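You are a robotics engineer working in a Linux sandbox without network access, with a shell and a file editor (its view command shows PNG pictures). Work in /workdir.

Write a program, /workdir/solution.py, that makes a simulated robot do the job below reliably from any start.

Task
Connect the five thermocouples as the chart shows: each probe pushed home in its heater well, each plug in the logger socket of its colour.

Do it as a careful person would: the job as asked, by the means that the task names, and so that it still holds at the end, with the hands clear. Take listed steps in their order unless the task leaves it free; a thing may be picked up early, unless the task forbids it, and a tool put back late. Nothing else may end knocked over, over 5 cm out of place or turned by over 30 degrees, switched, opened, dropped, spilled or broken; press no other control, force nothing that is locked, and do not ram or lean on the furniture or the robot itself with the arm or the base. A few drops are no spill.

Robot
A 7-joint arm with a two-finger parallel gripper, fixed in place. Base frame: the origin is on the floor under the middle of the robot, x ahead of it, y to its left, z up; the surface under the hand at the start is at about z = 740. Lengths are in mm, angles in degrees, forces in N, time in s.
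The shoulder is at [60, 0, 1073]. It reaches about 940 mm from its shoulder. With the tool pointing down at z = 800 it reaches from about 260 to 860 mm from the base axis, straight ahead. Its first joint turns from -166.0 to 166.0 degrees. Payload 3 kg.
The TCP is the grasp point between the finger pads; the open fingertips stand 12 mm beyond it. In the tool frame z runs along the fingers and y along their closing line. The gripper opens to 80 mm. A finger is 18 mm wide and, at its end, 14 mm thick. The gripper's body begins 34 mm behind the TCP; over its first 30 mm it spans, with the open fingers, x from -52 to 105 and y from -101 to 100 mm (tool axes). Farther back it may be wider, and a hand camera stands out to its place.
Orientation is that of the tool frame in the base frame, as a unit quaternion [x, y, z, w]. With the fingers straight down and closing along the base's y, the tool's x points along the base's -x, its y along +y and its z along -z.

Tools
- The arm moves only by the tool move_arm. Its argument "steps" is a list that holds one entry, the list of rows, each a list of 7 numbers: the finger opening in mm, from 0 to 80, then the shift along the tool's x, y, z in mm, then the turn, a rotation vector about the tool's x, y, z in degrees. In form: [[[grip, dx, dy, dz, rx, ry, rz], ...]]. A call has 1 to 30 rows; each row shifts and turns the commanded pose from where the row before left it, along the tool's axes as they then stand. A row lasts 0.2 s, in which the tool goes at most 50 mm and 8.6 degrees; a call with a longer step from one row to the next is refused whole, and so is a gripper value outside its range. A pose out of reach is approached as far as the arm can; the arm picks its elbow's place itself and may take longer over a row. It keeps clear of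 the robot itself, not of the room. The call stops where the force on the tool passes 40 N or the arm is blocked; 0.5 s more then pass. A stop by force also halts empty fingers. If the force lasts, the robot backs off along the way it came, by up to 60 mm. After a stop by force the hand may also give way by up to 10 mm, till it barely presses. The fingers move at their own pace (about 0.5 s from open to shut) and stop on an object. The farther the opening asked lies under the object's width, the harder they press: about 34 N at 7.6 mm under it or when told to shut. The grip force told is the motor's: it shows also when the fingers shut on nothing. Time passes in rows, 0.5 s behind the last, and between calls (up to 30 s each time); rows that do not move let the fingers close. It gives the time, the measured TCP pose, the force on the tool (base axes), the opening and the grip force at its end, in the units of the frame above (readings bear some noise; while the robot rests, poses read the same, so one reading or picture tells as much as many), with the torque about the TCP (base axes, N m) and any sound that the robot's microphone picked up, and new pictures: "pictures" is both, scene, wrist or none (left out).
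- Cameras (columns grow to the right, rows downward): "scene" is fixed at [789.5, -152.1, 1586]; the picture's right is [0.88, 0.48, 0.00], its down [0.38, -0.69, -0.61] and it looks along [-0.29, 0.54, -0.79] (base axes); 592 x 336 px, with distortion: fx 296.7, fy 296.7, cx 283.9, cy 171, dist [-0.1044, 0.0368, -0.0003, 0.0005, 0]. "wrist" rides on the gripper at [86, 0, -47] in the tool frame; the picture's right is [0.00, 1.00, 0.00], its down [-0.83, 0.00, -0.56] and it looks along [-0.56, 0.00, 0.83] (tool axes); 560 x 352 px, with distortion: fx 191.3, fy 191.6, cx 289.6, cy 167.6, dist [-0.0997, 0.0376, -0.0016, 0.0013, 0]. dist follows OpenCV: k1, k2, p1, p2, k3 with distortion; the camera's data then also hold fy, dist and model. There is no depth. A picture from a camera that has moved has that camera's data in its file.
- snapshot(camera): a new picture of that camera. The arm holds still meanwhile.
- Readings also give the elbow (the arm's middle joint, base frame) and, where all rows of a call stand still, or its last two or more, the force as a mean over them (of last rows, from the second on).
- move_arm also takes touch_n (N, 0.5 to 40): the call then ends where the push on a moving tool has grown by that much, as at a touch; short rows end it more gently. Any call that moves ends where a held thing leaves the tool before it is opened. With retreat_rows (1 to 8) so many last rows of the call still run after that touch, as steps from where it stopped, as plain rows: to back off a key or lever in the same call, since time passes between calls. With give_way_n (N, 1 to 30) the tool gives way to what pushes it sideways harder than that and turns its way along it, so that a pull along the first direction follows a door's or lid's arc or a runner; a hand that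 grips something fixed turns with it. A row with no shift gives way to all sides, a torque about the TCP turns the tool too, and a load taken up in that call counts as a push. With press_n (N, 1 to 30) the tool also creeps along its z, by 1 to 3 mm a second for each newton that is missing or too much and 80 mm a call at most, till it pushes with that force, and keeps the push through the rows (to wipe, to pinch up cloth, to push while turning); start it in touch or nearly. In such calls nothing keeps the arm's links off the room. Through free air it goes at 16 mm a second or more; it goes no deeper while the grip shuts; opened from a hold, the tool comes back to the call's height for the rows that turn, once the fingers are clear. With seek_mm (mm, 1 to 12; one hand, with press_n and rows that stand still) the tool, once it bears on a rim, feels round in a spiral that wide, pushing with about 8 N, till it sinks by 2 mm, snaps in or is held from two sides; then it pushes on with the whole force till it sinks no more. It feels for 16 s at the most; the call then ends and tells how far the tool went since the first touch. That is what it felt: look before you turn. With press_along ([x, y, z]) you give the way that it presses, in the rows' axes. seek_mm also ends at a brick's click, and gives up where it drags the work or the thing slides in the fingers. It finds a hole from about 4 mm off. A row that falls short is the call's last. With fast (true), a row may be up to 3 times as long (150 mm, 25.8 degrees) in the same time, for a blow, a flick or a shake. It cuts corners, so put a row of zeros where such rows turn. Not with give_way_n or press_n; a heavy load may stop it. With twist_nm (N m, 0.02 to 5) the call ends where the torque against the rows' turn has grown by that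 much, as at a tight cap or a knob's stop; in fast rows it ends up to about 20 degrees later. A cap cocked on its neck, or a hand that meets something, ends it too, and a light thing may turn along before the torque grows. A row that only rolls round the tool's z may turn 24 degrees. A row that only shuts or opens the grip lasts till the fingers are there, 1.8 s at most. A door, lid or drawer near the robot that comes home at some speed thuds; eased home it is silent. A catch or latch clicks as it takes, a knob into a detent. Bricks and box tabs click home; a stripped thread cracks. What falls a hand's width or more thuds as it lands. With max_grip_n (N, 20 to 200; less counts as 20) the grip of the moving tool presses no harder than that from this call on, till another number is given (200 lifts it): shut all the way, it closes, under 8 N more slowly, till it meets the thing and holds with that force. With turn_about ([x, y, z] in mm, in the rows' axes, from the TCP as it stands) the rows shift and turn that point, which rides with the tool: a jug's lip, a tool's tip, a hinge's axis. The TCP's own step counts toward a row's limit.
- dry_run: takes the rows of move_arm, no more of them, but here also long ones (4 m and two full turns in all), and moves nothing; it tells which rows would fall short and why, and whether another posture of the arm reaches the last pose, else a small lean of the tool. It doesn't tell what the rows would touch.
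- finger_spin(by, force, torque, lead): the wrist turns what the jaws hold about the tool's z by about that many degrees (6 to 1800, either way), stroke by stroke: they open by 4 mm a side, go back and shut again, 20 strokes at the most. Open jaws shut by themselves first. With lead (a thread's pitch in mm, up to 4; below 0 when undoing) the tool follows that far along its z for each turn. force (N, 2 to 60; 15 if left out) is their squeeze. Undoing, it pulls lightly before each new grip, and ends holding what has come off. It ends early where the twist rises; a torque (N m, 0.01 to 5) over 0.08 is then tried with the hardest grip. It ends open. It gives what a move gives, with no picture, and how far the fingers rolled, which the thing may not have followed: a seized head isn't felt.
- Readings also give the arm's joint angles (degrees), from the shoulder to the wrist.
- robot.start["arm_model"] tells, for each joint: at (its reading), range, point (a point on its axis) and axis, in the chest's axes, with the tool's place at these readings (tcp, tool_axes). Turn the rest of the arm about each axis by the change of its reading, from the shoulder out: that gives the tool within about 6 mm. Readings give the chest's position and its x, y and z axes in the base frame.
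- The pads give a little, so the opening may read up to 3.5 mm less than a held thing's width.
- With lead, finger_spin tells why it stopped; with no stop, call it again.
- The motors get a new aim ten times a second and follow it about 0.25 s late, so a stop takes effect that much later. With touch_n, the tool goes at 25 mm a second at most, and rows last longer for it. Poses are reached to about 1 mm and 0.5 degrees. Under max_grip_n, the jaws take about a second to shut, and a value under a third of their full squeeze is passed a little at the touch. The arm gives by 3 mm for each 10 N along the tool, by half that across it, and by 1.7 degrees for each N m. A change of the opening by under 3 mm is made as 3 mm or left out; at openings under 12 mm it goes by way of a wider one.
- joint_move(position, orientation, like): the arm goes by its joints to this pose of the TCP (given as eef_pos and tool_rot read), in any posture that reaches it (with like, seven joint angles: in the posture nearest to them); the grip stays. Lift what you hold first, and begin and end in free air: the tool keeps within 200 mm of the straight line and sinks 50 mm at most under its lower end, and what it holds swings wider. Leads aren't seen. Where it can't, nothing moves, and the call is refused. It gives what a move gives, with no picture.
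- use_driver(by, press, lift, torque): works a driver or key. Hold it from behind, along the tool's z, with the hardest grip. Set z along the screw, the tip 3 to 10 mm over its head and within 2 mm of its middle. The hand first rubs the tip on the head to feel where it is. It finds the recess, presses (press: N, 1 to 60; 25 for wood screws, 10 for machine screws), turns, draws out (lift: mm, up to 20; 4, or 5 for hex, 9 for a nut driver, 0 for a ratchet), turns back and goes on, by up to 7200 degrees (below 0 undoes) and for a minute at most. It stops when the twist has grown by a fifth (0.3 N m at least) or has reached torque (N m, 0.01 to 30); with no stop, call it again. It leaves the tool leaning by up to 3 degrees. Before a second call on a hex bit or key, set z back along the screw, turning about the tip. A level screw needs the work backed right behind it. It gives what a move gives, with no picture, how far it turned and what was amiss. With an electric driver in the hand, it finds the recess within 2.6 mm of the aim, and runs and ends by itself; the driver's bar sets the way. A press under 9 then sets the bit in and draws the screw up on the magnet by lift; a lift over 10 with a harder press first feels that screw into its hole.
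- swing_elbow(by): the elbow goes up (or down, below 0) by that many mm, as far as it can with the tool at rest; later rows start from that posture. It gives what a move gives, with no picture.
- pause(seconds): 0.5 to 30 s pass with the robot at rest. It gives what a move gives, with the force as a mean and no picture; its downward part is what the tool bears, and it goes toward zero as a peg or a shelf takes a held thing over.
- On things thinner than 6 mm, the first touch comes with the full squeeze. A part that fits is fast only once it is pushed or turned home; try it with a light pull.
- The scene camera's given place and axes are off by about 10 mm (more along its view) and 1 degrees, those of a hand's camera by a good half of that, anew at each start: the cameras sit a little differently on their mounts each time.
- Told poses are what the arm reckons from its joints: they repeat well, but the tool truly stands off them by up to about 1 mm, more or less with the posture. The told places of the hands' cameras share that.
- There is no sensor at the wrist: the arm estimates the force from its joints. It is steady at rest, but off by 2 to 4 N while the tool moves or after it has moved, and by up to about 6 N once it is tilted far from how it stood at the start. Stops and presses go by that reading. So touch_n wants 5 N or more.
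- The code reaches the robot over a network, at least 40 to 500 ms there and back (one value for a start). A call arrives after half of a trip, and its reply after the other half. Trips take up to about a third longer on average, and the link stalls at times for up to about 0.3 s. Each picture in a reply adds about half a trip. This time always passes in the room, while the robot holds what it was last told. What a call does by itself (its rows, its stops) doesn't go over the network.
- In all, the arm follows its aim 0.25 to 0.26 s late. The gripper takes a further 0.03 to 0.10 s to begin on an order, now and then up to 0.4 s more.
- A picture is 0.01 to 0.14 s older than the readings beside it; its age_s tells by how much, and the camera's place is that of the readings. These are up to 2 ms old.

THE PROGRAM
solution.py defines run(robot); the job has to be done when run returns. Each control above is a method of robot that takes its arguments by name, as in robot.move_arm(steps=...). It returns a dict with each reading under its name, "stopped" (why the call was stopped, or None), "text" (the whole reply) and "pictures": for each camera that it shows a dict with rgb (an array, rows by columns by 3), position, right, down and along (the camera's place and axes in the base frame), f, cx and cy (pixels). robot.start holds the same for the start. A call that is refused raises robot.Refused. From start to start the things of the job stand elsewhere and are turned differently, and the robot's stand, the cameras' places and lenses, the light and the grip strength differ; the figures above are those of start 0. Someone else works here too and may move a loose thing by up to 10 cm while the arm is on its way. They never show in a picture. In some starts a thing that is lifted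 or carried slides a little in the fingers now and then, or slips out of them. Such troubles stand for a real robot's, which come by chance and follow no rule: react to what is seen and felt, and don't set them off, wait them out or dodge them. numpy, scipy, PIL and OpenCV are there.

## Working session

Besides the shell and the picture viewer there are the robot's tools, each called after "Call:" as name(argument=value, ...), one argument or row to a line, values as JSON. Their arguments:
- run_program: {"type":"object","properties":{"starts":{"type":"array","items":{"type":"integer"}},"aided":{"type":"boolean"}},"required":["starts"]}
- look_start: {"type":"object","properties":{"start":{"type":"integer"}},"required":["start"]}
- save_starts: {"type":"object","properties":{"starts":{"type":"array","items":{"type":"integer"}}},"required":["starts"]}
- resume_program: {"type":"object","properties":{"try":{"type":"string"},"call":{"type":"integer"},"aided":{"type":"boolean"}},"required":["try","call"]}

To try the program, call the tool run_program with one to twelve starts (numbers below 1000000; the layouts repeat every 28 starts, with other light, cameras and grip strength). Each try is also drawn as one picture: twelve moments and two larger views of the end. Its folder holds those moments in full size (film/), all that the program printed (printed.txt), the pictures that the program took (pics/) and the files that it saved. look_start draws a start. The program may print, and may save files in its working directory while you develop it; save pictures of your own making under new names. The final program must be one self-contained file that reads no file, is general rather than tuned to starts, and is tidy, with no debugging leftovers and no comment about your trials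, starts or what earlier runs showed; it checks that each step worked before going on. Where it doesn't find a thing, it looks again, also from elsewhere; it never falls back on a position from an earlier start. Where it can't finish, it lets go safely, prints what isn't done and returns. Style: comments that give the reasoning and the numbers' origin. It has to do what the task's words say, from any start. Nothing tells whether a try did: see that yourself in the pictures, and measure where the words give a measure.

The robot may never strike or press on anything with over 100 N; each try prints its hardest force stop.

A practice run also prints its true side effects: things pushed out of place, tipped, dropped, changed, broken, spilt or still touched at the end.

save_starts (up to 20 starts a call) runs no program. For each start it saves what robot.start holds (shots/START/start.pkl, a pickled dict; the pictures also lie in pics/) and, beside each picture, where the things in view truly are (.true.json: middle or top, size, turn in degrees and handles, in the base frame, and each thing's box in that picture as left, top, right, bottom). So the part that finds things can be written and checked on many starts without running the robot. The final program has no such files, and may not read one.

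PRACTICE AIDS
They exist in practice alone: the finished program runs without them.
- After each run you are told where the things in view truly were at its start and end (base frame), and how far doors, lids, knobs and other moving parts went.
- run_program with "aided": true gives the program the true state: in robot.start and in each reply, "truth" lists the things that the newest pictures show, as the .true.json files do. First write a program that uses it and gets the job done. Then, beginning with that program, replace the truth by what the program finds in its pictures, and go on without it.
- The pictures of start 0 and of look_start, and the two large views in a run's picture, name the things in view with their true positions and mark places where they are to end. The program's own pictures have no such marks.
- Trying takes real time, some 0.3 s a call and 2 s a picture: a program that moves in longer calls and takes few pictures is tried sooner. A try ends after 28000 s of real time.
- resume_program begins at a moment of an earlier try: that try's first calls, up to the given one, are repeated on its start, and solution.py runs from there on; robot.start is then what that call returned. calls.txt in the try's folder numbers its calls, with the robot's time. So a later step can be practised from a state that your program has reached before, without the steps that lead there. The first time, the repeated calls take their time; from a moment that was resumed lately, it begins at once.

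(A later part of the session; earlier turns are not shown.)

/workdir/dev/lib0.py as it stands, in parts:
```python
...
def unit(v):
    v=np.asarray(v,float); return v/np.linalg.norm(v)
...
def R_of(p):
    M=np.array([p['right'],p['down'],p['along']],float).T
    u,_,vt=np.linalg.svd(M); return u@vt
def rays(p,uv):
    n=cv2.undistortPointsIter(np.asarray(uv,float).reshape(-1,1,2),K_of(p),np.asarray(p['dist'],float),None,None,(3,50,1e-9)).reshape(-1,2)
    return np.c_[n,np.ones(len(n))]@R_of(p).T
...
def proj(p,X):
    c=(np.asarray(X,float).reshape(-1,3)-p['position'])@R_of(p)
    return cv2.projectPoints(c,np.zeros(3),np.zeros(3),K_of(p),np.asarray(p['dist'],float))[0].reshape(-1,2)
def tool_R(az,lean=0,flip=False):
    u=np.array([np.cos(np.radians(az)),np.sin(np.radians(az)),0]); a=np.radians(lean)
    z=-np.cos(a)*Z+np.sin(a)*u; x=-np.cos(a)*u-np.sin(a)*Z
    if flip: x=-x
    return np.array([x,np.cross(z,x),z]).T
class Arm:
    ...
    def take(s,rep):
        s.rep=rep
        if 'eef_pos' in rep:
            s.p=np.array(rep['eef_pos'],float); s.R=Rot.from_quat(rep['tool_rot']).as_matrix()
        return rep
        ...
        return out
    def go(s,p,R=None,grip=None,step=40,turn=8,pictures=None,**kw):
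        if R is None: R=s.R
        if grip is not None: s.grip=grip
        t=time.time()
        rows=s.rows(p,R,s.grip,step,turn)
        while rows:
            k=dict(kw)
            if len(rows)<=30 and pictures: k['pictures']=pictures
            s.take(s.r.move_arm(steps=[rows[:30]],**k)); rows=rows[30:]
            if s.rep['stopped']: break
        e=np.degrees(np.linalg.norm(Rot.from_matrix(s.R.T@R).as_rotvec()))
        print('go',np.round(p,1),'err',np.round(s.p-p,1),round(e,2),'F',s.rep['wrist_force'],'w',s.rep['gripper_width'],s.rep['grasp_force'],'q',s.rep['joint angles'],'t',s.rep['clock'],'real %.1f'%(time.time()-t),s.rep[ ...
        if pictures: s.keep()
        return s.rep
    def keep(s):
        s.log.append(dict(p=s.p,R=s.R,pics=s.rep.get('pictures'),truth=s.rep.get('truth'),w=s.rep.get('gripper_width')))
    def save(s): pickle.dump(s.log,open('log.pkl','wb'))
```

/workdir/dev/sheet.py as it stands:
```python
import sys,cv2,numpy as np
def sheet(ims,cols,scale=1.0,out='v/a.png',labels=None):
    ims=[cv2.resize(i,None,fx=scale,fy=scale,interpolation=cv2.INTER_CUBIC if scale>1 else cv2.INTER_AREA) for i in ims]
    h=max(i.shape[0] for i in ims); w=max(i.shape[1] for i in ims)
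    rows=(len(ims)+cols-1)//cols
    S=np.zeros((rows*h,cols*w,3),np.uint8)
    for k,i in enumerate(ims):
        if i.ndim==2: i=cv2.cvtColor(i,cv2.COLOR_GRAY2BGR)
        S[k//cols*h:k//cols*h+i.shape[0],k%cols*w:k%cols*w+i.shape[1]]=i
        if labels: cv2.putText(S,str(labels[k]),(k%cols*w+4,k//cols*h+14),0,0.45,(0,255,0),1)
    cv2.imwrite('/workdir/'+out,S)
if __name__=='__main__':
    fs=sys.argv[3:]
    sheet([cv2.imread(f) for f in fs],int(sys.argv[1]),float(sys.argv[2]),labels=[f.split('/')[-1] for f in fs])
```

View /workdir/v/a.png

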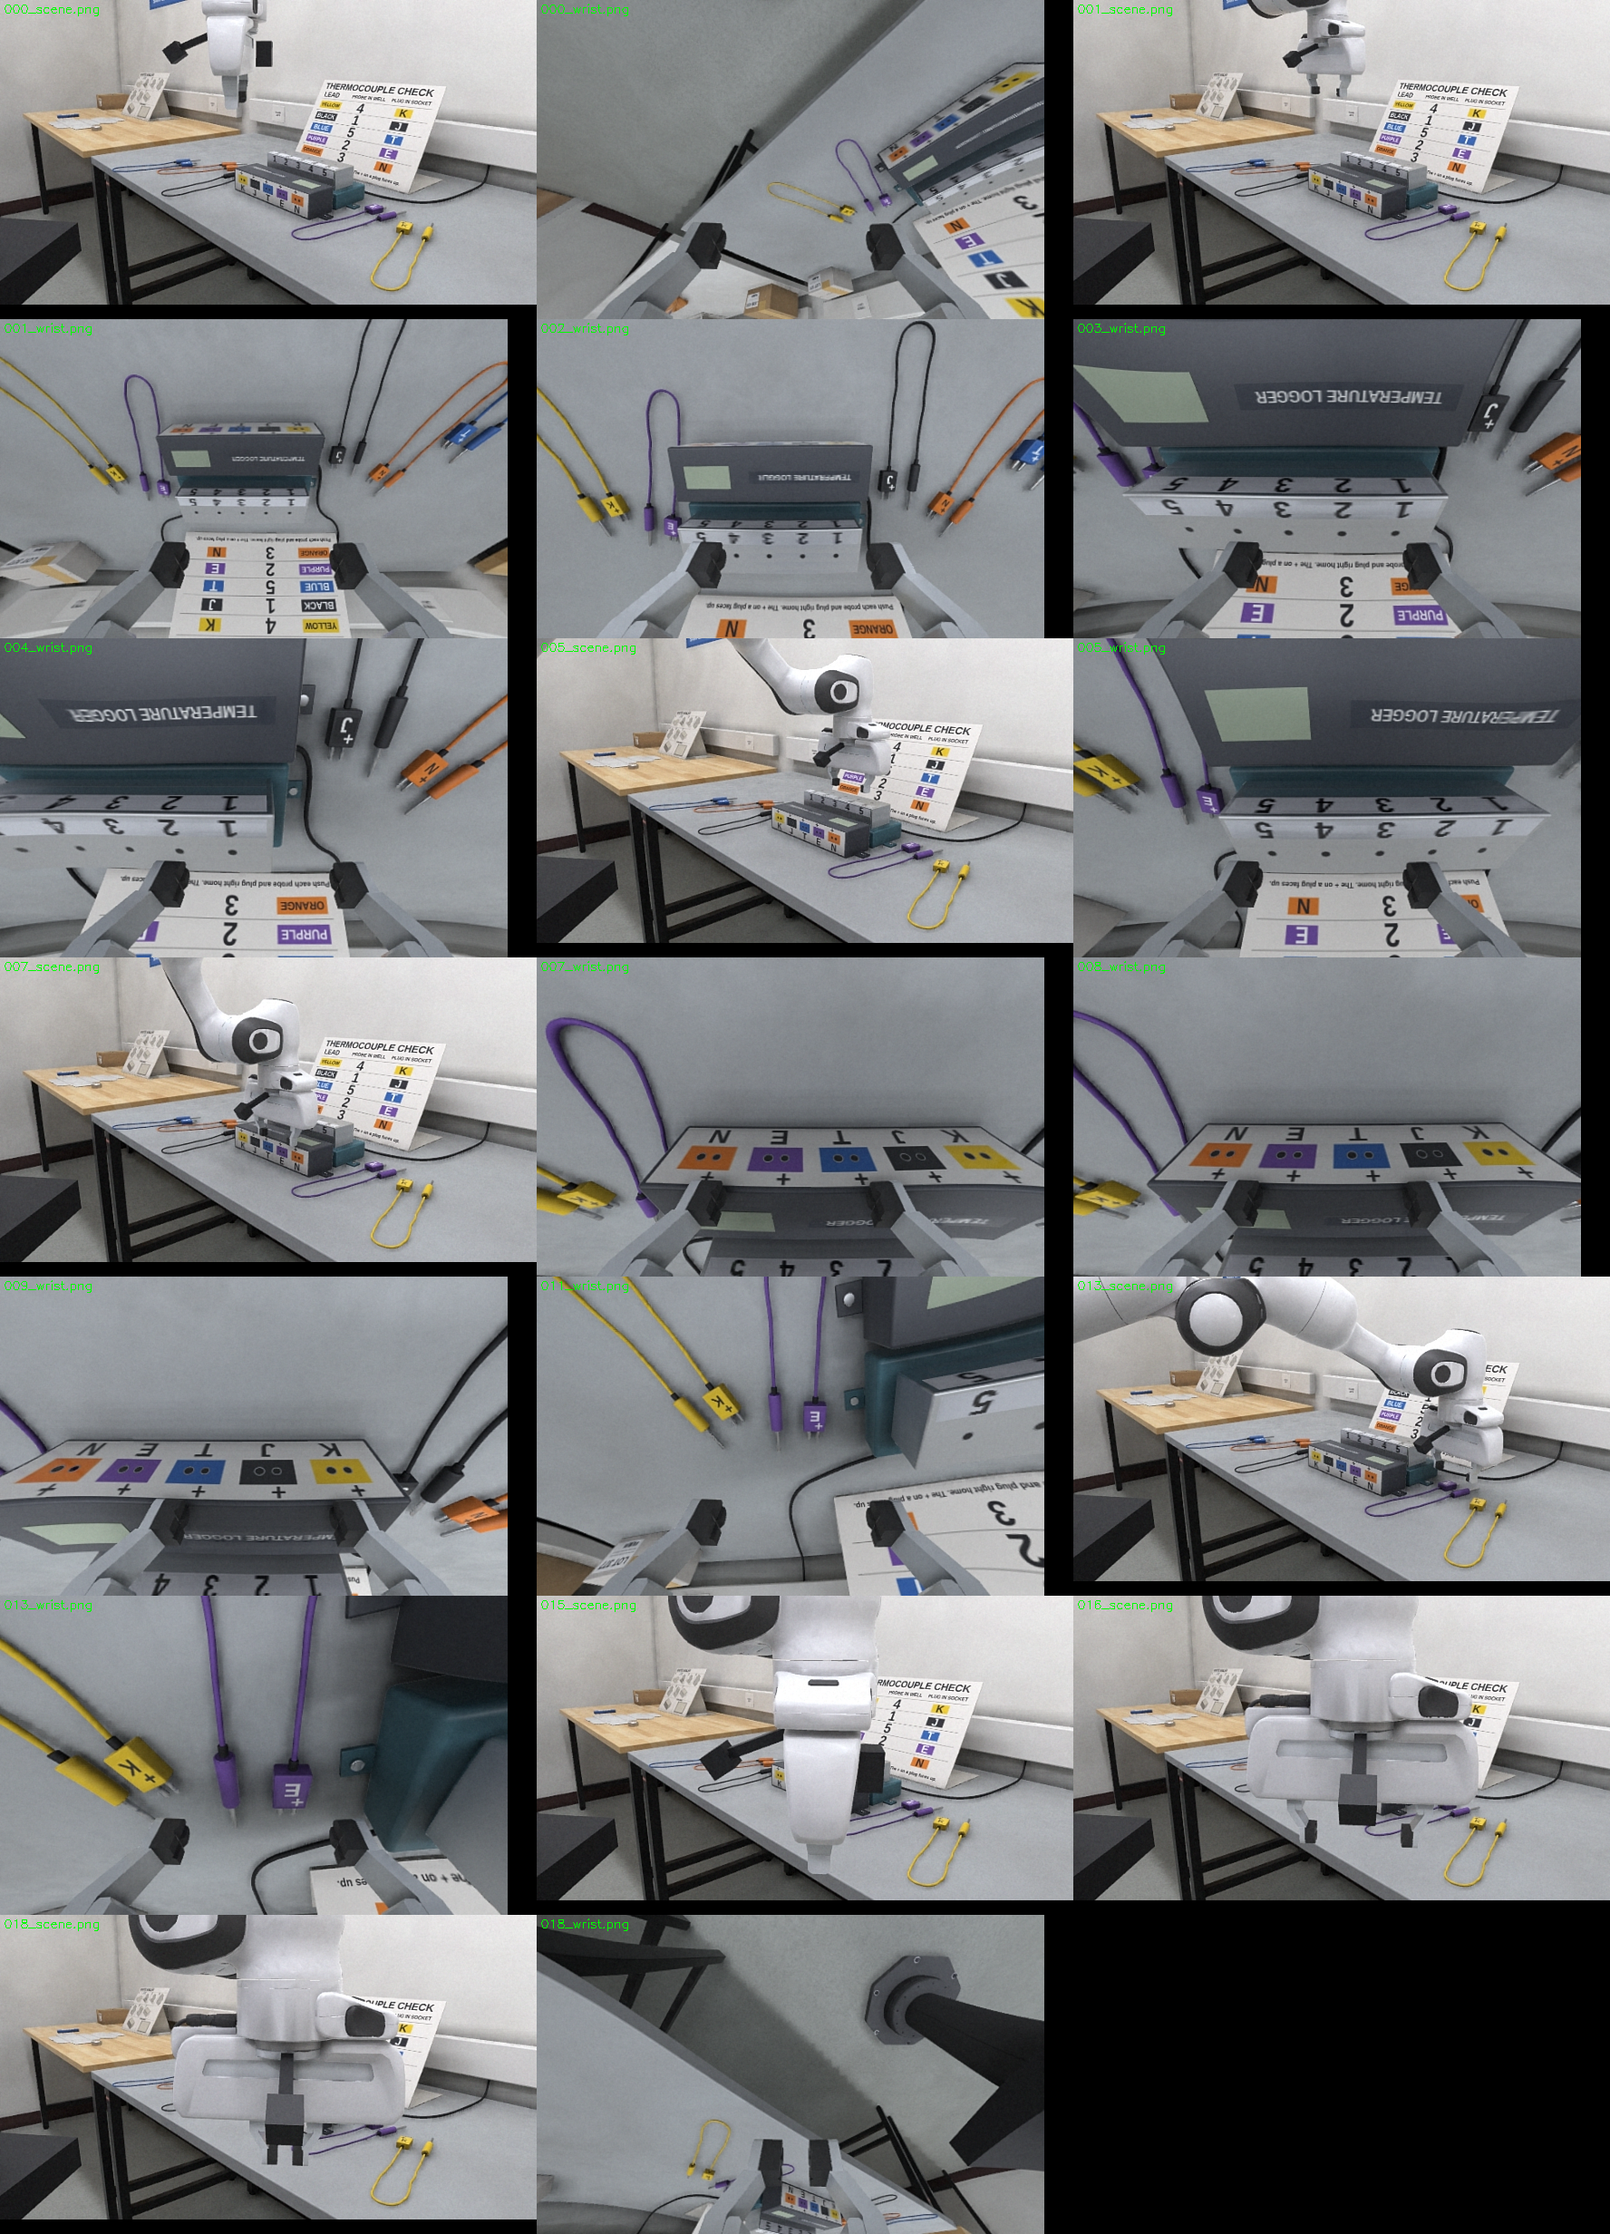

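```bash
cd /workdir; python3 -c "
import sys; sys.path.insert(0,'dev')
from lib0 import *
L=pickle.load(open('runs/004_start2/log.pkl','rb'))
for i,l in enumerate(L):
    for c,p in l['pics'].items():
        if c=='wrist': print(i,np.round(l['R'].T@(p['position']-l['p']),1),np.round((l['R'].T@R_of(p)).T.ravel(),4))
l=L[10]; p=l['pics']['scene']
# rectify into tool xz plane
xs=np.arange(-120,140,0.25); zs=np.arange(-230,30,0.25)
X,Zz=np.meshgrid(xs,zs)
P=l['p']+np.c_[X.ravel(),0*X.ravel(),Zz.ravel()]@l['R'].T
uv=proj(p,P).reshape(*X.shape,2).astype(np.float32)
im=cv2.remap(p['rgb'][...,::-1].copy(),uv[...,0],uv[...,1],cv2.INTER_CUBIC)
for x in range(-120,140,20): cv2.line(im,((x+120)*4,0),((x+120)*4,2000),(0,200,0),1); cv2.putText(im,str(x),((x+120)*4,12),0,0.4,(0,0,255))
for z in range(-220,30,20): cv2.line(im,(0,(z+230)*4),(2000,(z+230)*4),(0,200,0),1); cv2.putText(im,str(z),(0,(z+230)*4),0,0.4,(0,0,255))
cv2.imwrite('v/a.png',im)
"; python3 dev/sheet.py 1 2.5 runs/004_start2/pics/00{4,7}_wrist.png; mv v/a.png v/b.png;  python3 -c "
import sys; sys.path.insert(0,'dev')
from lib0 import *
L=pickle.load(open('runs/004_start2/log.pkl','rb'))
l=L[10]; p=l['pics']['scene']
xs=np.arange(-120,140,0.25); zs=np.arange(-230,30,0.25)
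X,Zz=np.meshgrid(xs,zs)
P=l['p']+np.c_[X.ravel(),0*X.ravel(),Zz.ravel()]@l['R'].T
uv=proj(p,P).reshape(*X.shape,2).astype(np.float32)
im=cv2.remap(p['rgb'][...,::-1].copy(),uv[...,0],uv[...,1],cv2.INTER_CUBIC)
for x in range(-120,140,20): cv2.line(im,((x+120)*4,0),((x+120)*4,2000),(0,200,0),1); cv2.putText(im,str(x),((x+120)*4,12),0,0.4,(0,0,255))
for z in range(-220,30,20): cv2.line(im,(0,(z+230)*4),(2000,(z+230)*4),(0,200,0),1); cv2.putText(im,str(z),(0,(z+230)*4),0,0.4,(0,0,255))
cv2.imwrite('v/a.png',im)
"
```

```text
0 [ 86.1   0.6 -47.4] [ 1.200e-03  1.000e+00  1.900e-03 -8.274e-01  2.000e-03 -5.616e-01
 -5.616e-01 -9.000e-04  8.274e-01]
1 [ 86.    0.7 -47.1] [ 6.000e-04  1.000e+00  1.400e-03 -8.274e-01  1.300e-03 -5.616e-01
 -5.616e-01 -8.000e-04  8.274e-01]
2 [ 86.    0.4 -47.2] [ 1.600e-03  1.000e+00  5.000e-04 -8.274e-01  1.600e-03 -5.616e-01
 -5.616e-01  5.000e-04  8.274e-01]
3 [ 86.    0.6 -47.3] [-7.000e-04  1.000e+00  7.000e-04 -8.266e-01 -2.000e-04 -5.627e-01
 -5.627e-01 -1.000e-03  8.266e-01]
4 [ 86.    0.3 -47.1] [ 0.002   1.      0.0026 -0.8268  0.0031 -0.5625 -0.5625 -0.001   0.8268]
5 [ 85.8   0.5 -47.5] [ 1.600e-03  1.000e+00  5.000e-04 -8.270e-01  1.600e-03 -5.623e-01
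 -5.623e-01  5.000e-04  8.270e-01]
6 [ 86.2   0.6 -47.2] [ 0.0016  1.      0.0023 -0.8272  0.0027 -0.5619 -0.5619 -0.001   0.8272]
7 [ 85.9   0.7 -47.4] [ 8.000e-04  1.000e+00  2.100e-03 -8.279e-01  1.800e-03 -5.609e-01
 -5.609e-01 -1.300e-03  8.279e-01]
8 [ 86.    0.7 -47.2] [ 8.000e-04  1.000e+00  1.500e-03 -8.263e-01  1.500e-03 -5.633e-01
 -5.633e-01 -8.000e-04  8.263e-01]
9 [ 86.3   0.4 -47.4] [ 1.700e-03  1.000e+00  9.000e-04 -8.278e-01  1.900e-03 -5.610e-01
 -5.610e-01  2.000e-04  8.278e-01]
12 [ 85.6   0.9 -47.4] [ 0.0013  1.      0.0021 -0.8276  0.0022 -0.5613 -0.5613 -0.001   0.8276]
```

View /workdir/v/a.png

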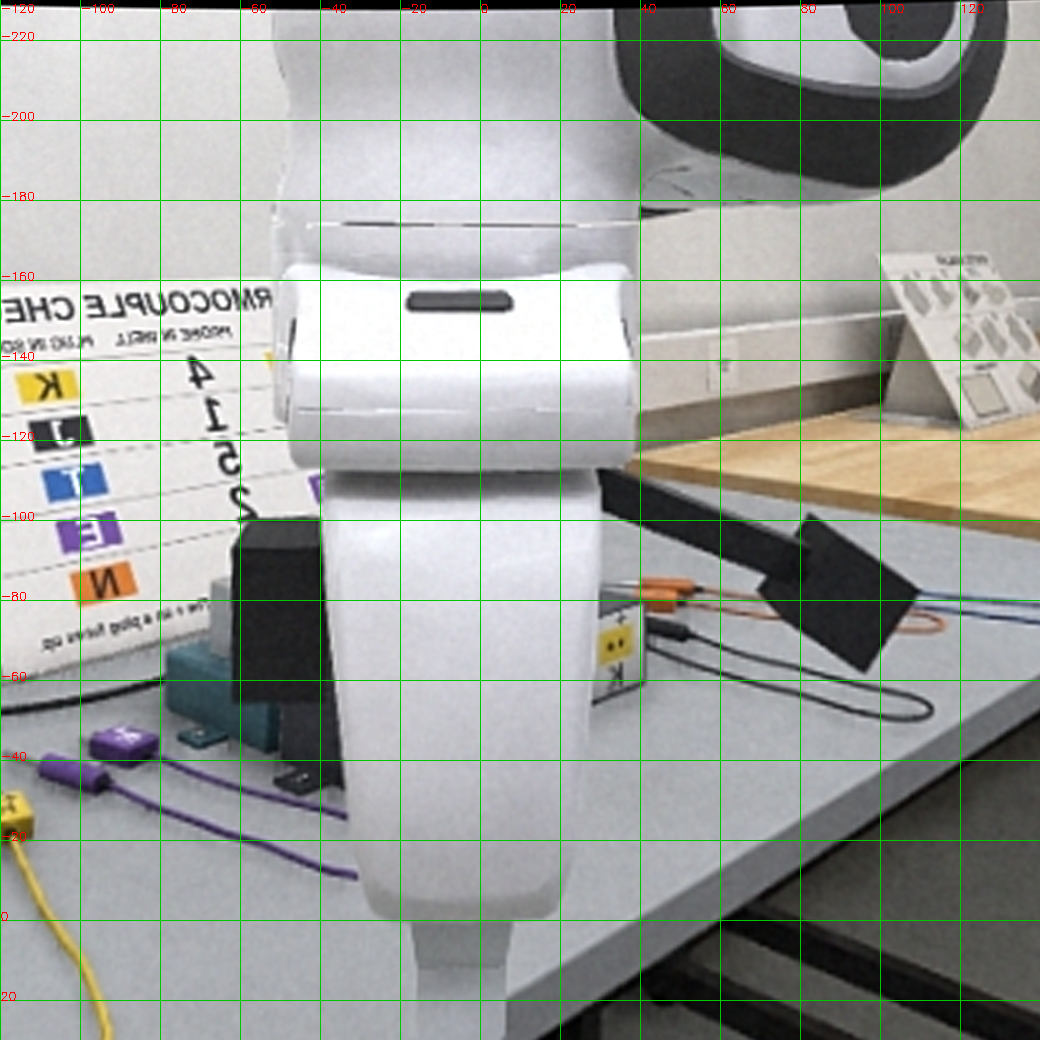

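View /workdir/v/b.png

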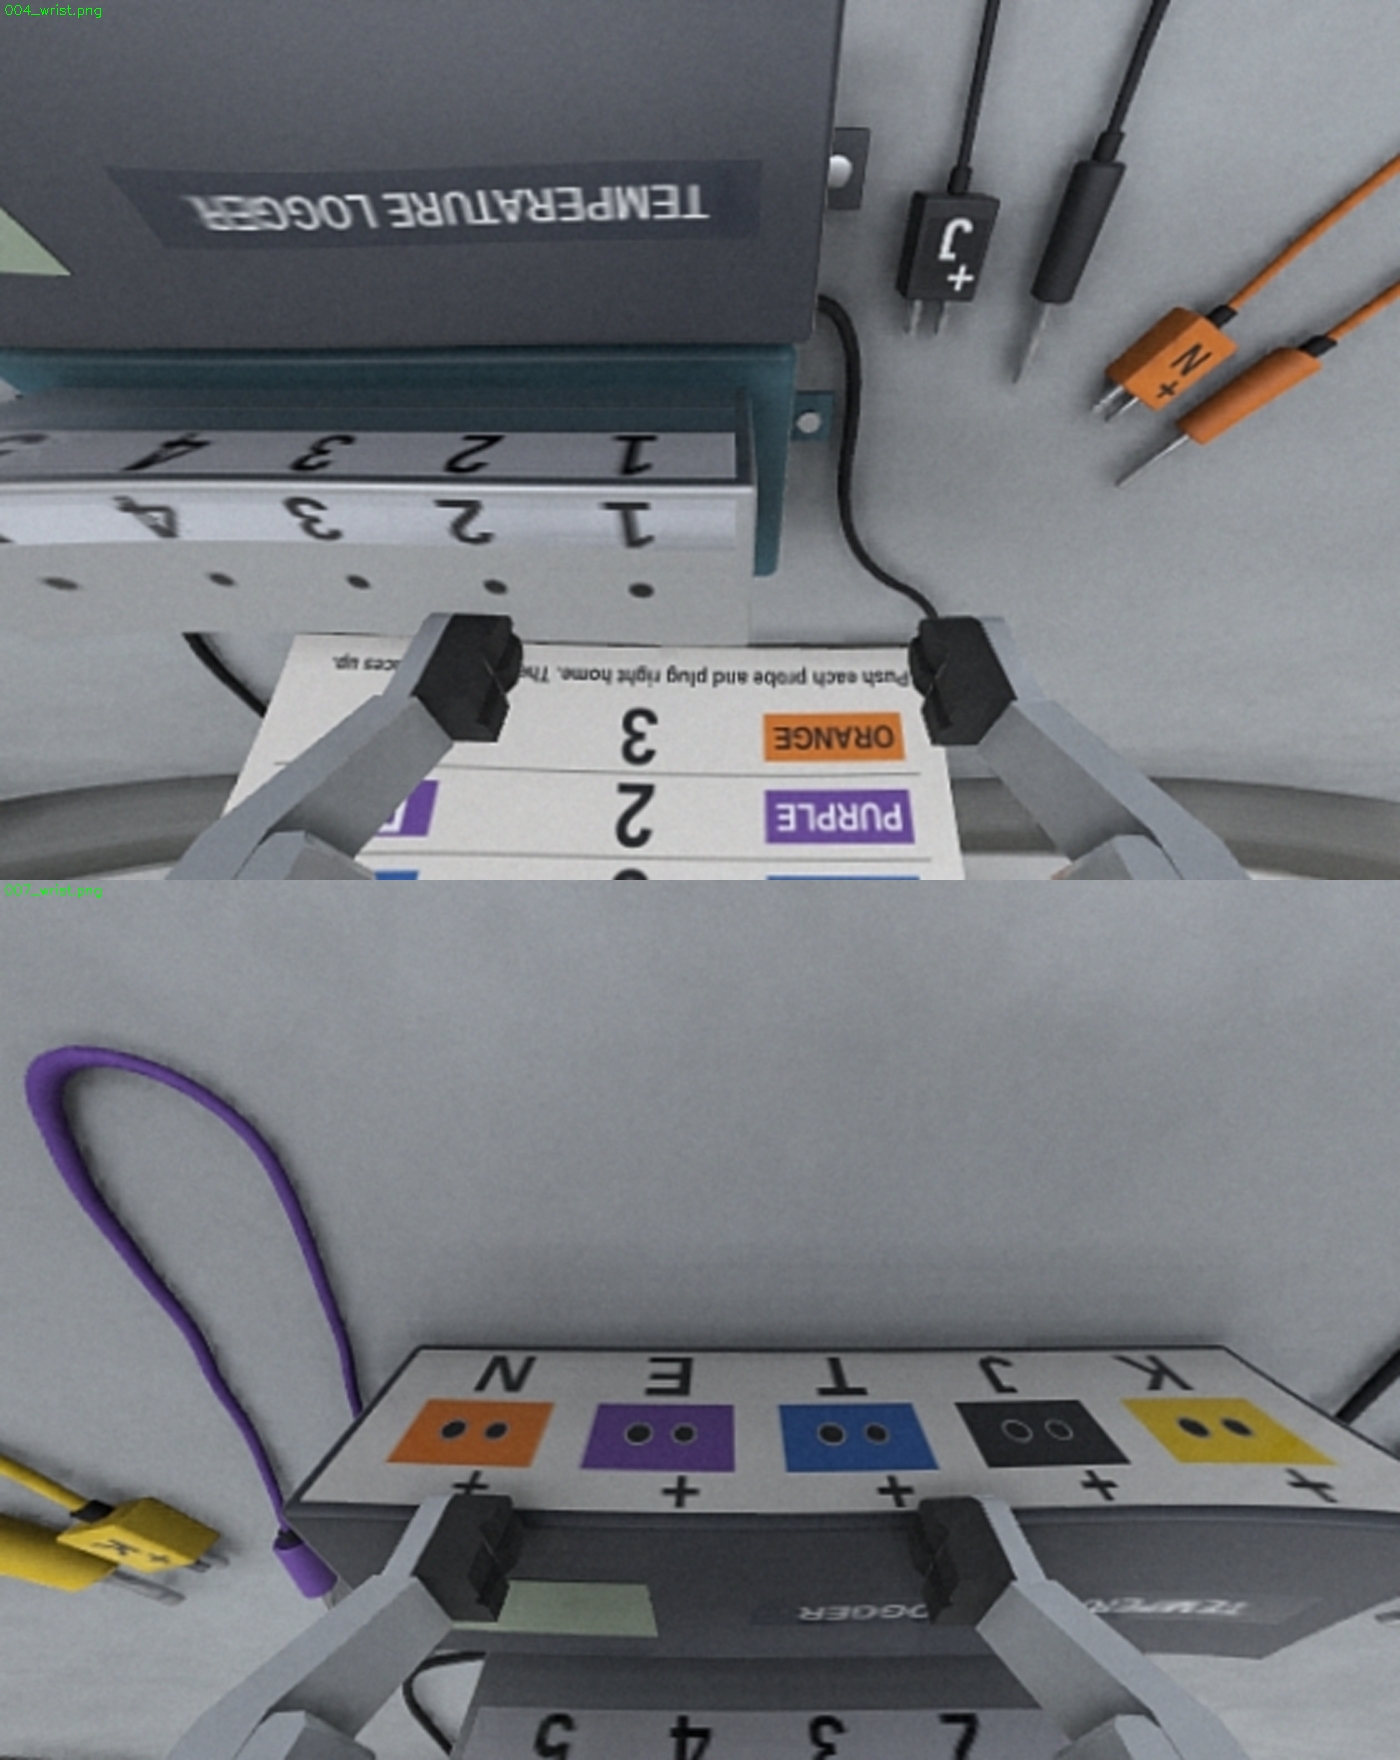

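```bash
cd /workdir; cat > dev/m1.py <<'EOF'
import sys; sys.path.insert(0,'dev')
from lib0 import *
from sheet import sheet
for i in range(0,28,3):
    d=pickle.load(open(f'shots/{i}/start.pkl','rb')); p=d['pictures']['wrist']; R=Rot.from_quat(d['tool_rot']).as_matrix()
    print(i,np.round(R.T@(p['position']-d['eef_pos']),1),np.round((R.T@R_of(p)).T.ravel(),3),p['f'],p['fy'],p['cx'],p['cy'],p['dist'])
L=pickle.load(open('runs/004_start2/log.pkl','rb'))
az=44.5; u=np.array([np.cos(np.radians(az)),np.sin(np.radians(az)),0]); v=np.cross(Z,u)
c=np.array([552,433,740.])-50*u
def rect(p,o,ex,ey,xr,yr,s):
    X,Y=np.meshgrid(np.arange(*xr,1/s),np.arange(*yr,1/s))
    P=o+X.reshape(-1,1)*ex+Y.reshape(-1,1)*ey
    uv=proj(p,P).reshape(*X.shape,2).astype(np.float32)
    im=cv2.remap(p['rgb'][...,::-1].copy(),uv[...,0],uv[...,1],cv2.INTER_CUBIC)
    for x in range(xr[0],xr[1],20):
        cv2.putText(im,str(x),(int((x-xr[0])*s),10),0,0.35,(0,0,255))
        for y in range(yr[0],yr[1],20):
            cv2.circle(im,(int((x-xr[0])*s),int((y-yr[0])*s)),1,(0,255,0))
            cv2.putText(im,str(y),(0,int((y-yr[0])*s)),0,0.35,(0,0,255))
    return im
W=lambda i:L[i]['pics']['wrist']
sheet([rect(W(1),c+60*Z,-v,-u,(-160,160),(-180,20),2.5),rect(W(0),c+60*Z,-v,-u,(-160,160),(-180,20),2.5),
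rect(W(1),c+80*Z,-v,-u,(-160,160),(-180,20),2.5),rect(W(2),c+80*Z,-v,-u,(-160,160),(-180,20),2.5),
rect(W(5),c,-v,-Z,(-160,160),(-80,20),2.5),rect(W(7),c,-v,-Z,(-160,160),(-80,20),2.5)],2)
EOF
python3 dev/m1.py
```

```text
0 [ 87.1   0.4 -47.1] [-0.001  1.    -0.003 -0.828 -0.002 -0.561 -0.561  0.002  0.828] 191.3 191.6 289.6 167.6 [-0.0997  0.0376 -0.0016  0.0013  0.    ]
3 [ 85.8  -0.9 -47.2] [-0.     1.     0.001 -0.827  0.    -0.563 -0.563 -0.001  0.827] 191.3 191.6 289.6 167.6 [-0.0997  0.0376 -0.0016  0.0013  0.    ]
6 [ 85.7   0.7 -47.3] [ 0.001  1.     0.001 -0.827  0.001 -0.562 -0.562 -0.     0.827] 191.3 191.6 289.6 167.6 [-0.0997  0.0376 -0.0016  0.0013  0.    ]
9 [ 86.2  -0.7 -47.5] [-0.001  1.    -0.001 -0.827 -0.001 -0.562 -0.562  0.     0.827] 191.3 191.6 289.6 167.6 [-0.0997  0.0376 -0.0016  0.0013  0.    ]
12 [ 86.9   0.1 -47.3] [ 0.     1.     0.    -0.827  0.    -0.562 -0.562  0.     0.827] 191.3 191.6 289.6 167.6 [-0.0997  0.0376 -0.0016  0.0013  0.    ]
15 [ 85.3   0.4 -47.3] [-0.001  1.     0.    -0.828 -0.    -0.561 -0.561 -0.001  0.828] 191.3 191.6 289.6 167.6 [-0.0997  0.0376 -0.0016  0.0013  0.    ]
18 [ 86.2  -0.9 -47.1] [-0.     1.     0.001 -0.827  0.    -0.562 -0.562 -0.001  0.827] 191.3 191.6 289.6 167.6 [-0.0997  0.0376 -0.0016  0.0013  0.    ]
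21 [ 86.4  -0.8 -47.3] [-0.     1.     0.    -0.827  0.    -0.563 -0.563 -0.     0.827] 191.3 191.6 289.6 167.6 [-0.0997  0.0376 -0.0016  0.0013  0.    ]
24 [ 86.7   0.  -47.3] [-0.     1.    -0.001 -0.826 -0.001 -0.564 -0.564  0.001  0.826] 191.3 191.6 289.6 167.6 [-0.0997  0.0376 -0.0016  0.0013  0.    ]
27 [ 85.3   0.4 -47.1] [-0.002  1.    -0.001 -0.828 -0.002 -0.561 -0.561 -0.001  0.828] 191.3 191.6 289.6 167.6 [-0.0997  0.0376 -0.0016  0.0013  0.    ]
```

View /workdir/v/a.png

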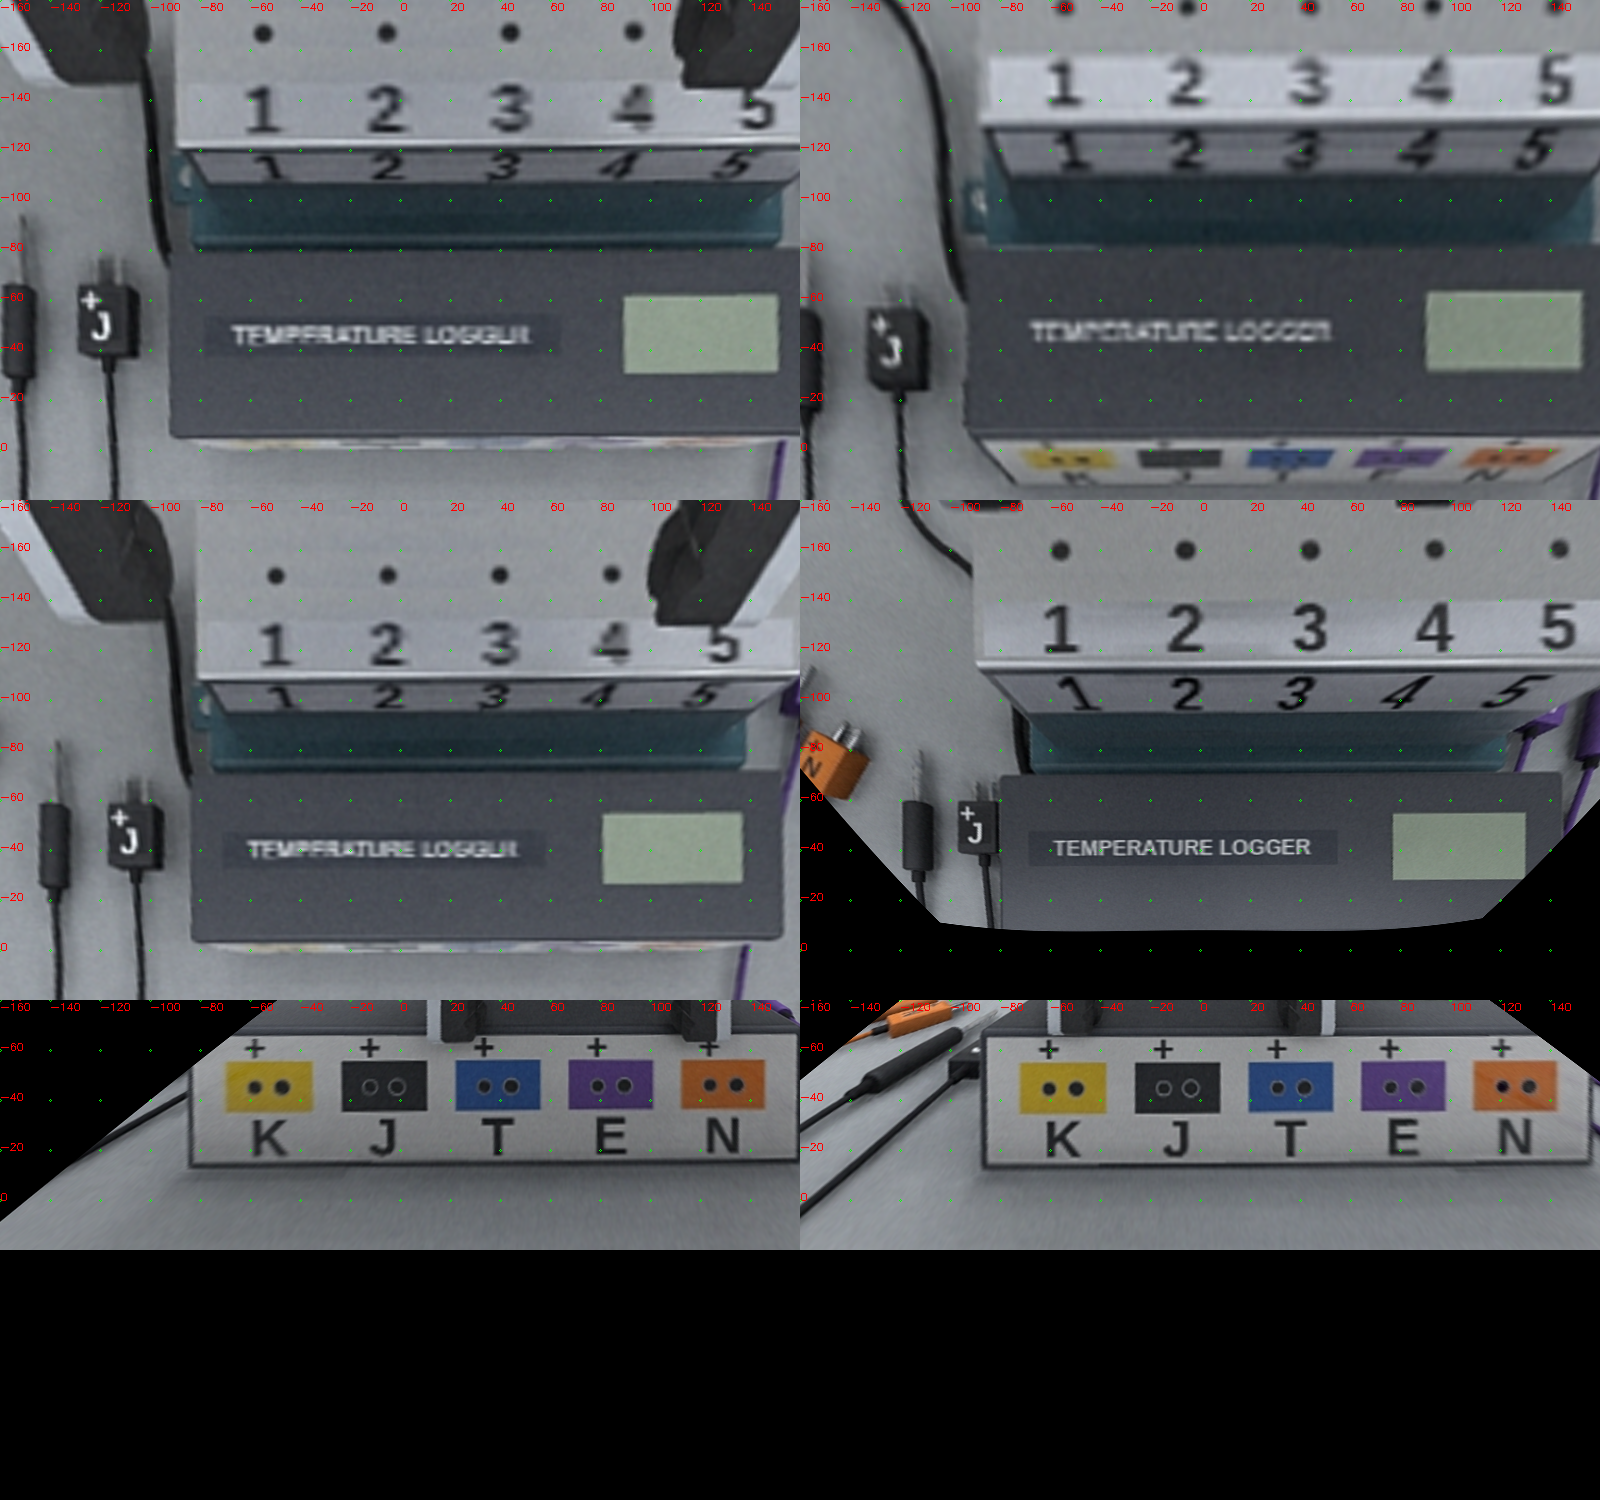

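```bash
cd /workdir; cat > dev/m2.py <<'EOF'
import sys; sys.path.insert(0,'dev')
from lib0 import *
from sheet import sheet
from scipy.optimize import least_squares
L=pickle.load(open('runs/004_start2/log.pkl','rb'))
az=44.5; u=np.array([np.cos(np.radians(az)),np.sin(np.radians(az)),0]); v=np.cross(Z,u)
c=np.array([552,433,740.])-50*u
W=lambda i:L[i]['pics']['wrist']
def cam(p,x):
    q=dict(p); R=R_of(p); q['position']=p['position']+R@x[:3]; R=R@Rot.from_rotvec(np.radians(x[3:6])).as_matrix()
    q['right'],q['down'],q['along']=R.T; return q
def patch(p,o,ex,ey,r,s):
    X,Y=np.meshgrid(np.arange(-r,r+1e-6,1/s),np.arange(-r,r+1e-6,1/s))
    P=o+X.reshape(-1,1)*ex+Y.reshape(-1,1)*ey
    uv=proj(p,P).reshape(*X.shape,2).astype(np.float32)
    return cv2.remap(p['rgb'],uv[...,0],uv[...,1],cv2.INTER_CUBIC),X,Y
def hole(p,o,ex,ey,r=8,rad=3):
    im,X,Y=patch(p,o,ex,ey,r,5); g=im.max(2).astype(np.float32)
    d=cv2.GaussianBlur(g,(0,0),rad*5*0.6)-cv2.GaussianBlur(g,(0,0),rad*5*1.0)
    d[(X**2+Y**2)>(r-3)**2]=0
    k=np.unravel_index(d.argmin(),d.shape); x,y=X[k],Y[k]
    for _ in range(4):
        rr=np.hypot(X-x,Y-y); bg=np.median(g[(rr>rad+1)&(rr<rad+2)]); w=np.clip(0.8*bg-g,0,None)*(rr<rad+1.2)
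        if w.sum()==0: return None
        x,y=(w*X).sum()/w.sum(),(w*Y).sum()/w.sum()
    if g[rr<1.5].mean()>0.65*bg: return None
    return proj(p,o+x*ex+y*ey)[0],2*np.sqrt(((g<(bg+g[rr<1.5].mean())/2)&(rr<rad+1.5)).sum()/np.pi)/5
def tri(obs):
    A=np.zeros((3,3));b=np.zeros(3)
    for p,uv in obs:
        d=unit(rays(p,[uv])[0]); M=np.eye(3)-np.outer(d,d); A+=M; b+=M@p['position']
    return np.linalg.solve(A,b)
P=[]
a5=[255,282,484,511,597,624,710,737]; a7=[1049,1076,1277,1304,1390,1417,1502,1529]
for x,y in zip(a5,a7):
    P.append(tri([(W(5),proj(W(5),c-v*(x/2.5-160)+Z*45.6)[0]),(W(7),proj(W(7),c-v*((y-800)/2.5-160)+Z*45)[0])]))
for x,y in zip([276,388,500,612,724],[1060,1185,1310,1435,1560]):
    P.append(tri([(W(1),proj(W(1),c-v*(x/2.5-160)+Z*80+150*u)[0]),(W(2),proj(W(2),c-v*((y-800)/2.5-160)+Z*80+160*u)[0])]))
P=np.array(P); x=np.zeros(6)
for it in range(3):
    obs=[]
    for k,X in enumerate(P):
        for i in ([0,5,6,7] if k<8 else [0,1,2,3,4,8]):
            if (i==1 and k==12) or (i==8 and k<12): continue
            h=hole(cam(W(i),x),X,v,Z if k<8 else u,8 if k<8 else 14)
            if h: obs.append((i,k,h[0],h[1]))
    def res(y):
        Q=y[6:].reshape(-1,3); C={i:cam(W(i),y[:6]) for i in range(9)}
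        return np.r_[np.concatenate([proj(C[i],Q[k])[0]-uv for i,k,uv,_ in obs]),y[:3]/10,y[3:6]/1]
    r=least_squares(res,np.r_[x,P.ravel()],loss='soft_l1',f_scale=0.5); x=r.x[:6]; P=r.x[6:].reshape(-1,3)
    print(len(obs),np.round(x,2),np.sqrt(np.mean(r.fun**2)))
print(np.round((P-c)@np.array([-v,u,Z]).T,2))
for (i,k,uv,d),e in zip(obs,r.fun.reshape(-1,2)): print((i,k,round(float(d),1),np.round(e,1).tolist()),end=' ')
pickle.dump((x,P),open('dev/ba.pkl','wb'))
EOF
python3 dev/m2.py
```

```text
51 [ 2.88 -2.32 -1.52  0.12  0.13 -0.23] 0.36935679898379553
51 [ 2.87 -2.32 -1.52  0.12  0.13 -0.23] 0.36946061172939176
51 [ 2.87 -2.32 -1.52  0.12  0.13 -0.23] 0.36943646328083385
[[-64.86  -1.3   42.63]
 [-53.84  -1.11  42.57]
 [ 29.04   0.17  42.18]
 [ 40.19   0.4   42.12]
 [ 76.29   0.86  41.94]
 [ 87.46   1.    41.99]
 [123.63   1.61  41.82]
 [134.85   1.78  41.8 ]
 [-50.6  134.19  95.18]
 [ -8.75 134.75  95.08]
 [ 33.08 135.24  94.91]
 [ 74.9  135.68  94.93]
 [116.74 136.18  95.  ]]
(0, 0, 6.2, [0.2, -0.1]) (5, 0, 5.4, [-0.3, -0.3]) (6, 0, 5.4, [0.4, 0.3]) (7, 0, 5.4, [-0.1, 0.0]) (0, 1, 6.0, [0.3, -0.1]) (5, 1, 6.1, [-0.3, -0.3]) (6, 1, 6.1, [0.4, 0.3]) (7, 1, 6.1, [-0.2, 0.0]) (5, 2, 4.7, [-0.2, -0.4]) (6, 2, 4.7, [0.3, 0.4]) (7, 2, 4.6, [-0.1, -0.0]) (5, 3, 5.3, [-0.2, -0.4]) (6, 3, 5.4, [0.3, 0.4]) (7, 3, 5.5, [-0.1, 0.0]) (5, 4, 4.6, [-0.3, -0.5]) (6, 4, 4.6, [0.4, 0.4]) (7, 4, 4.6, [-0.1, 0.0]) (5, 5, 5.3, [-0.3, -0.6]) (6, 5, 5.4, [0.5, 0.4]) (7, 5, 5.2, [-0.1, 0.1]) (5, 6, 5.2, [-0.3, -0.5]) (6, 6, 5.2, [0.6, 0.4]) (7, 6, 5.0, [-0.1, 0.0]) (5, 7, 5.8, [-0.3, -0.5]) (6, 7, 5.8, [0.6, 0.4]) (7, 7, 5.7, [-0.1, 0.0]) (0, 8, 5.3, [0.2, -0.0]) (1, 8, 5.9, [0.7, -0.0]) (2, 8, 6.3, [0.3, -0.8]) (3, 8, 6.5, [-0.5, 0.1]) (4, 8, 6.1, [-0.3, 0.6]) (0, 9, 5.4, [0.3, 0.0]) (1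, 9, 5.9, [0.3, -0.0]) (2, 9, 6.5, [0.4, -0.8]) (3, 9, 6.3, [-0.4, 0.0]) (4, 9, 6.1, [-0.4, 0.6]) (0, 10, 5.4, [0.4, 0.0]) (1, 10, 5.9, [-0.0, 0.1]) (2, 10, 6.4, [0.7, -0.7]) (3, 10, 5.9, [-0.3, -0.0]) (4, 10, 6.4, [-0.3, 0.5]) (0, 11, 5.4, [0.5, -0.0]) (1, 11, 5.8, [-0.4, 0.1]) (2, 11, 6.2, [0.8, -0.7]) (3, 11, 5.8, [-0.2, -0.0]) (4, 11, 6.4, [-0.2, 0.5]) (0, 12, 5.5, [0.6, 0.1]) (2, 12, 6.0, [1.1, -0.5]) (3, 12, 5.7, [-0.4, 0.1]) (4, 12, 6.2, [0.0, 0.6]) (8, 12, 6.1, [-0.2, -0.2]) 
```

```bash
cd /workdir; cat > dev/e2.py <<'EOF'
def run(robot):
    A=Arm(robot)
    az=45.3; u=np.array([np.cos(np.radians(az)),np.sin(np.radians(az)),0]); v=np.cross(Z,u)
    c=np.array([541.0,373.3,740.])
    def at(a,b,h): return c+a*u+b*v+h*Z
    def snap():
        A.take(robot.pause(seconds=0.5))
        r=robot.snapshot(camera='wrist'); A.take(r); A.keep()
        print('   snap',np.round(A.p,1),r['pictures']['wrist']['position'])
    def view(camp,R):
        A.go(camp-R@np.array([86,0,-47.]),R,pictures='wrist'); print('   cam',A.rep['pictures']['wrist']['position']); snap()
    view(at(-140,0,300),tool_R(az))
    print(A.rep['text'],A.rep.keys())
    view(at(-140,0,170),tool_R(az))
    view(at(-110,-90,170),tool_R(az+40))
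    view(at(-110,90,170),tool_R(az-40))
    view(at(-150,0,110),tool_R(az,25))
    view(at(-60,0,240),tool_R(az,-25))
    view(at(60,0,240),tool_R(az,-25))
    view(at(40,0,200),tool_R(az,0))
    view(at(40,-50,200),tool_R(az+40,0))
    view(at(40,50,200),tool_R(az-40,0))
    view(at(-80,60,230),Rot.from_rotvec(u*np.radians(-25)).as_matrix()@tool_R(az))
    view(at(-80,-60,230),Rot.from_rotvec(u*np.radians(25)).as_matrix()@tool_R(az))
    A.go(at(-110,0,100),tool_R(az),grip=20)
    for lean,turn in ((0,0),(20,0),(30,0),(40,0),(0,-90),(-35,-90),(-45,-90),(-55,-90)):
        R=tool_R(az+turn,lean)
        p=at(-80 if turn==0 else -125,0 if turn==0 else 40,60)
        A.go(p+40*Z*(lean==0 and turn!=0),R)
        A.go(p-55*Z,R,step=2,touch_n=5)
        print(lean,turn,'touch',A.p[2]-740); print(A.rep['text'].split('\n')[0])
        A.go(p,R)
    A.go(at(-125,0,150),tool_R(az-90))
    print(robot.dry_run(steps=[[[20,0,400,0,0,0,0],[20,0,300,0,0,0,0],[20,0,0,0,0,0,100]]]))
    A.save()
EOF
cat dev/lib0.py dev/e2.py > solution.py
```

```text
(no output)
```

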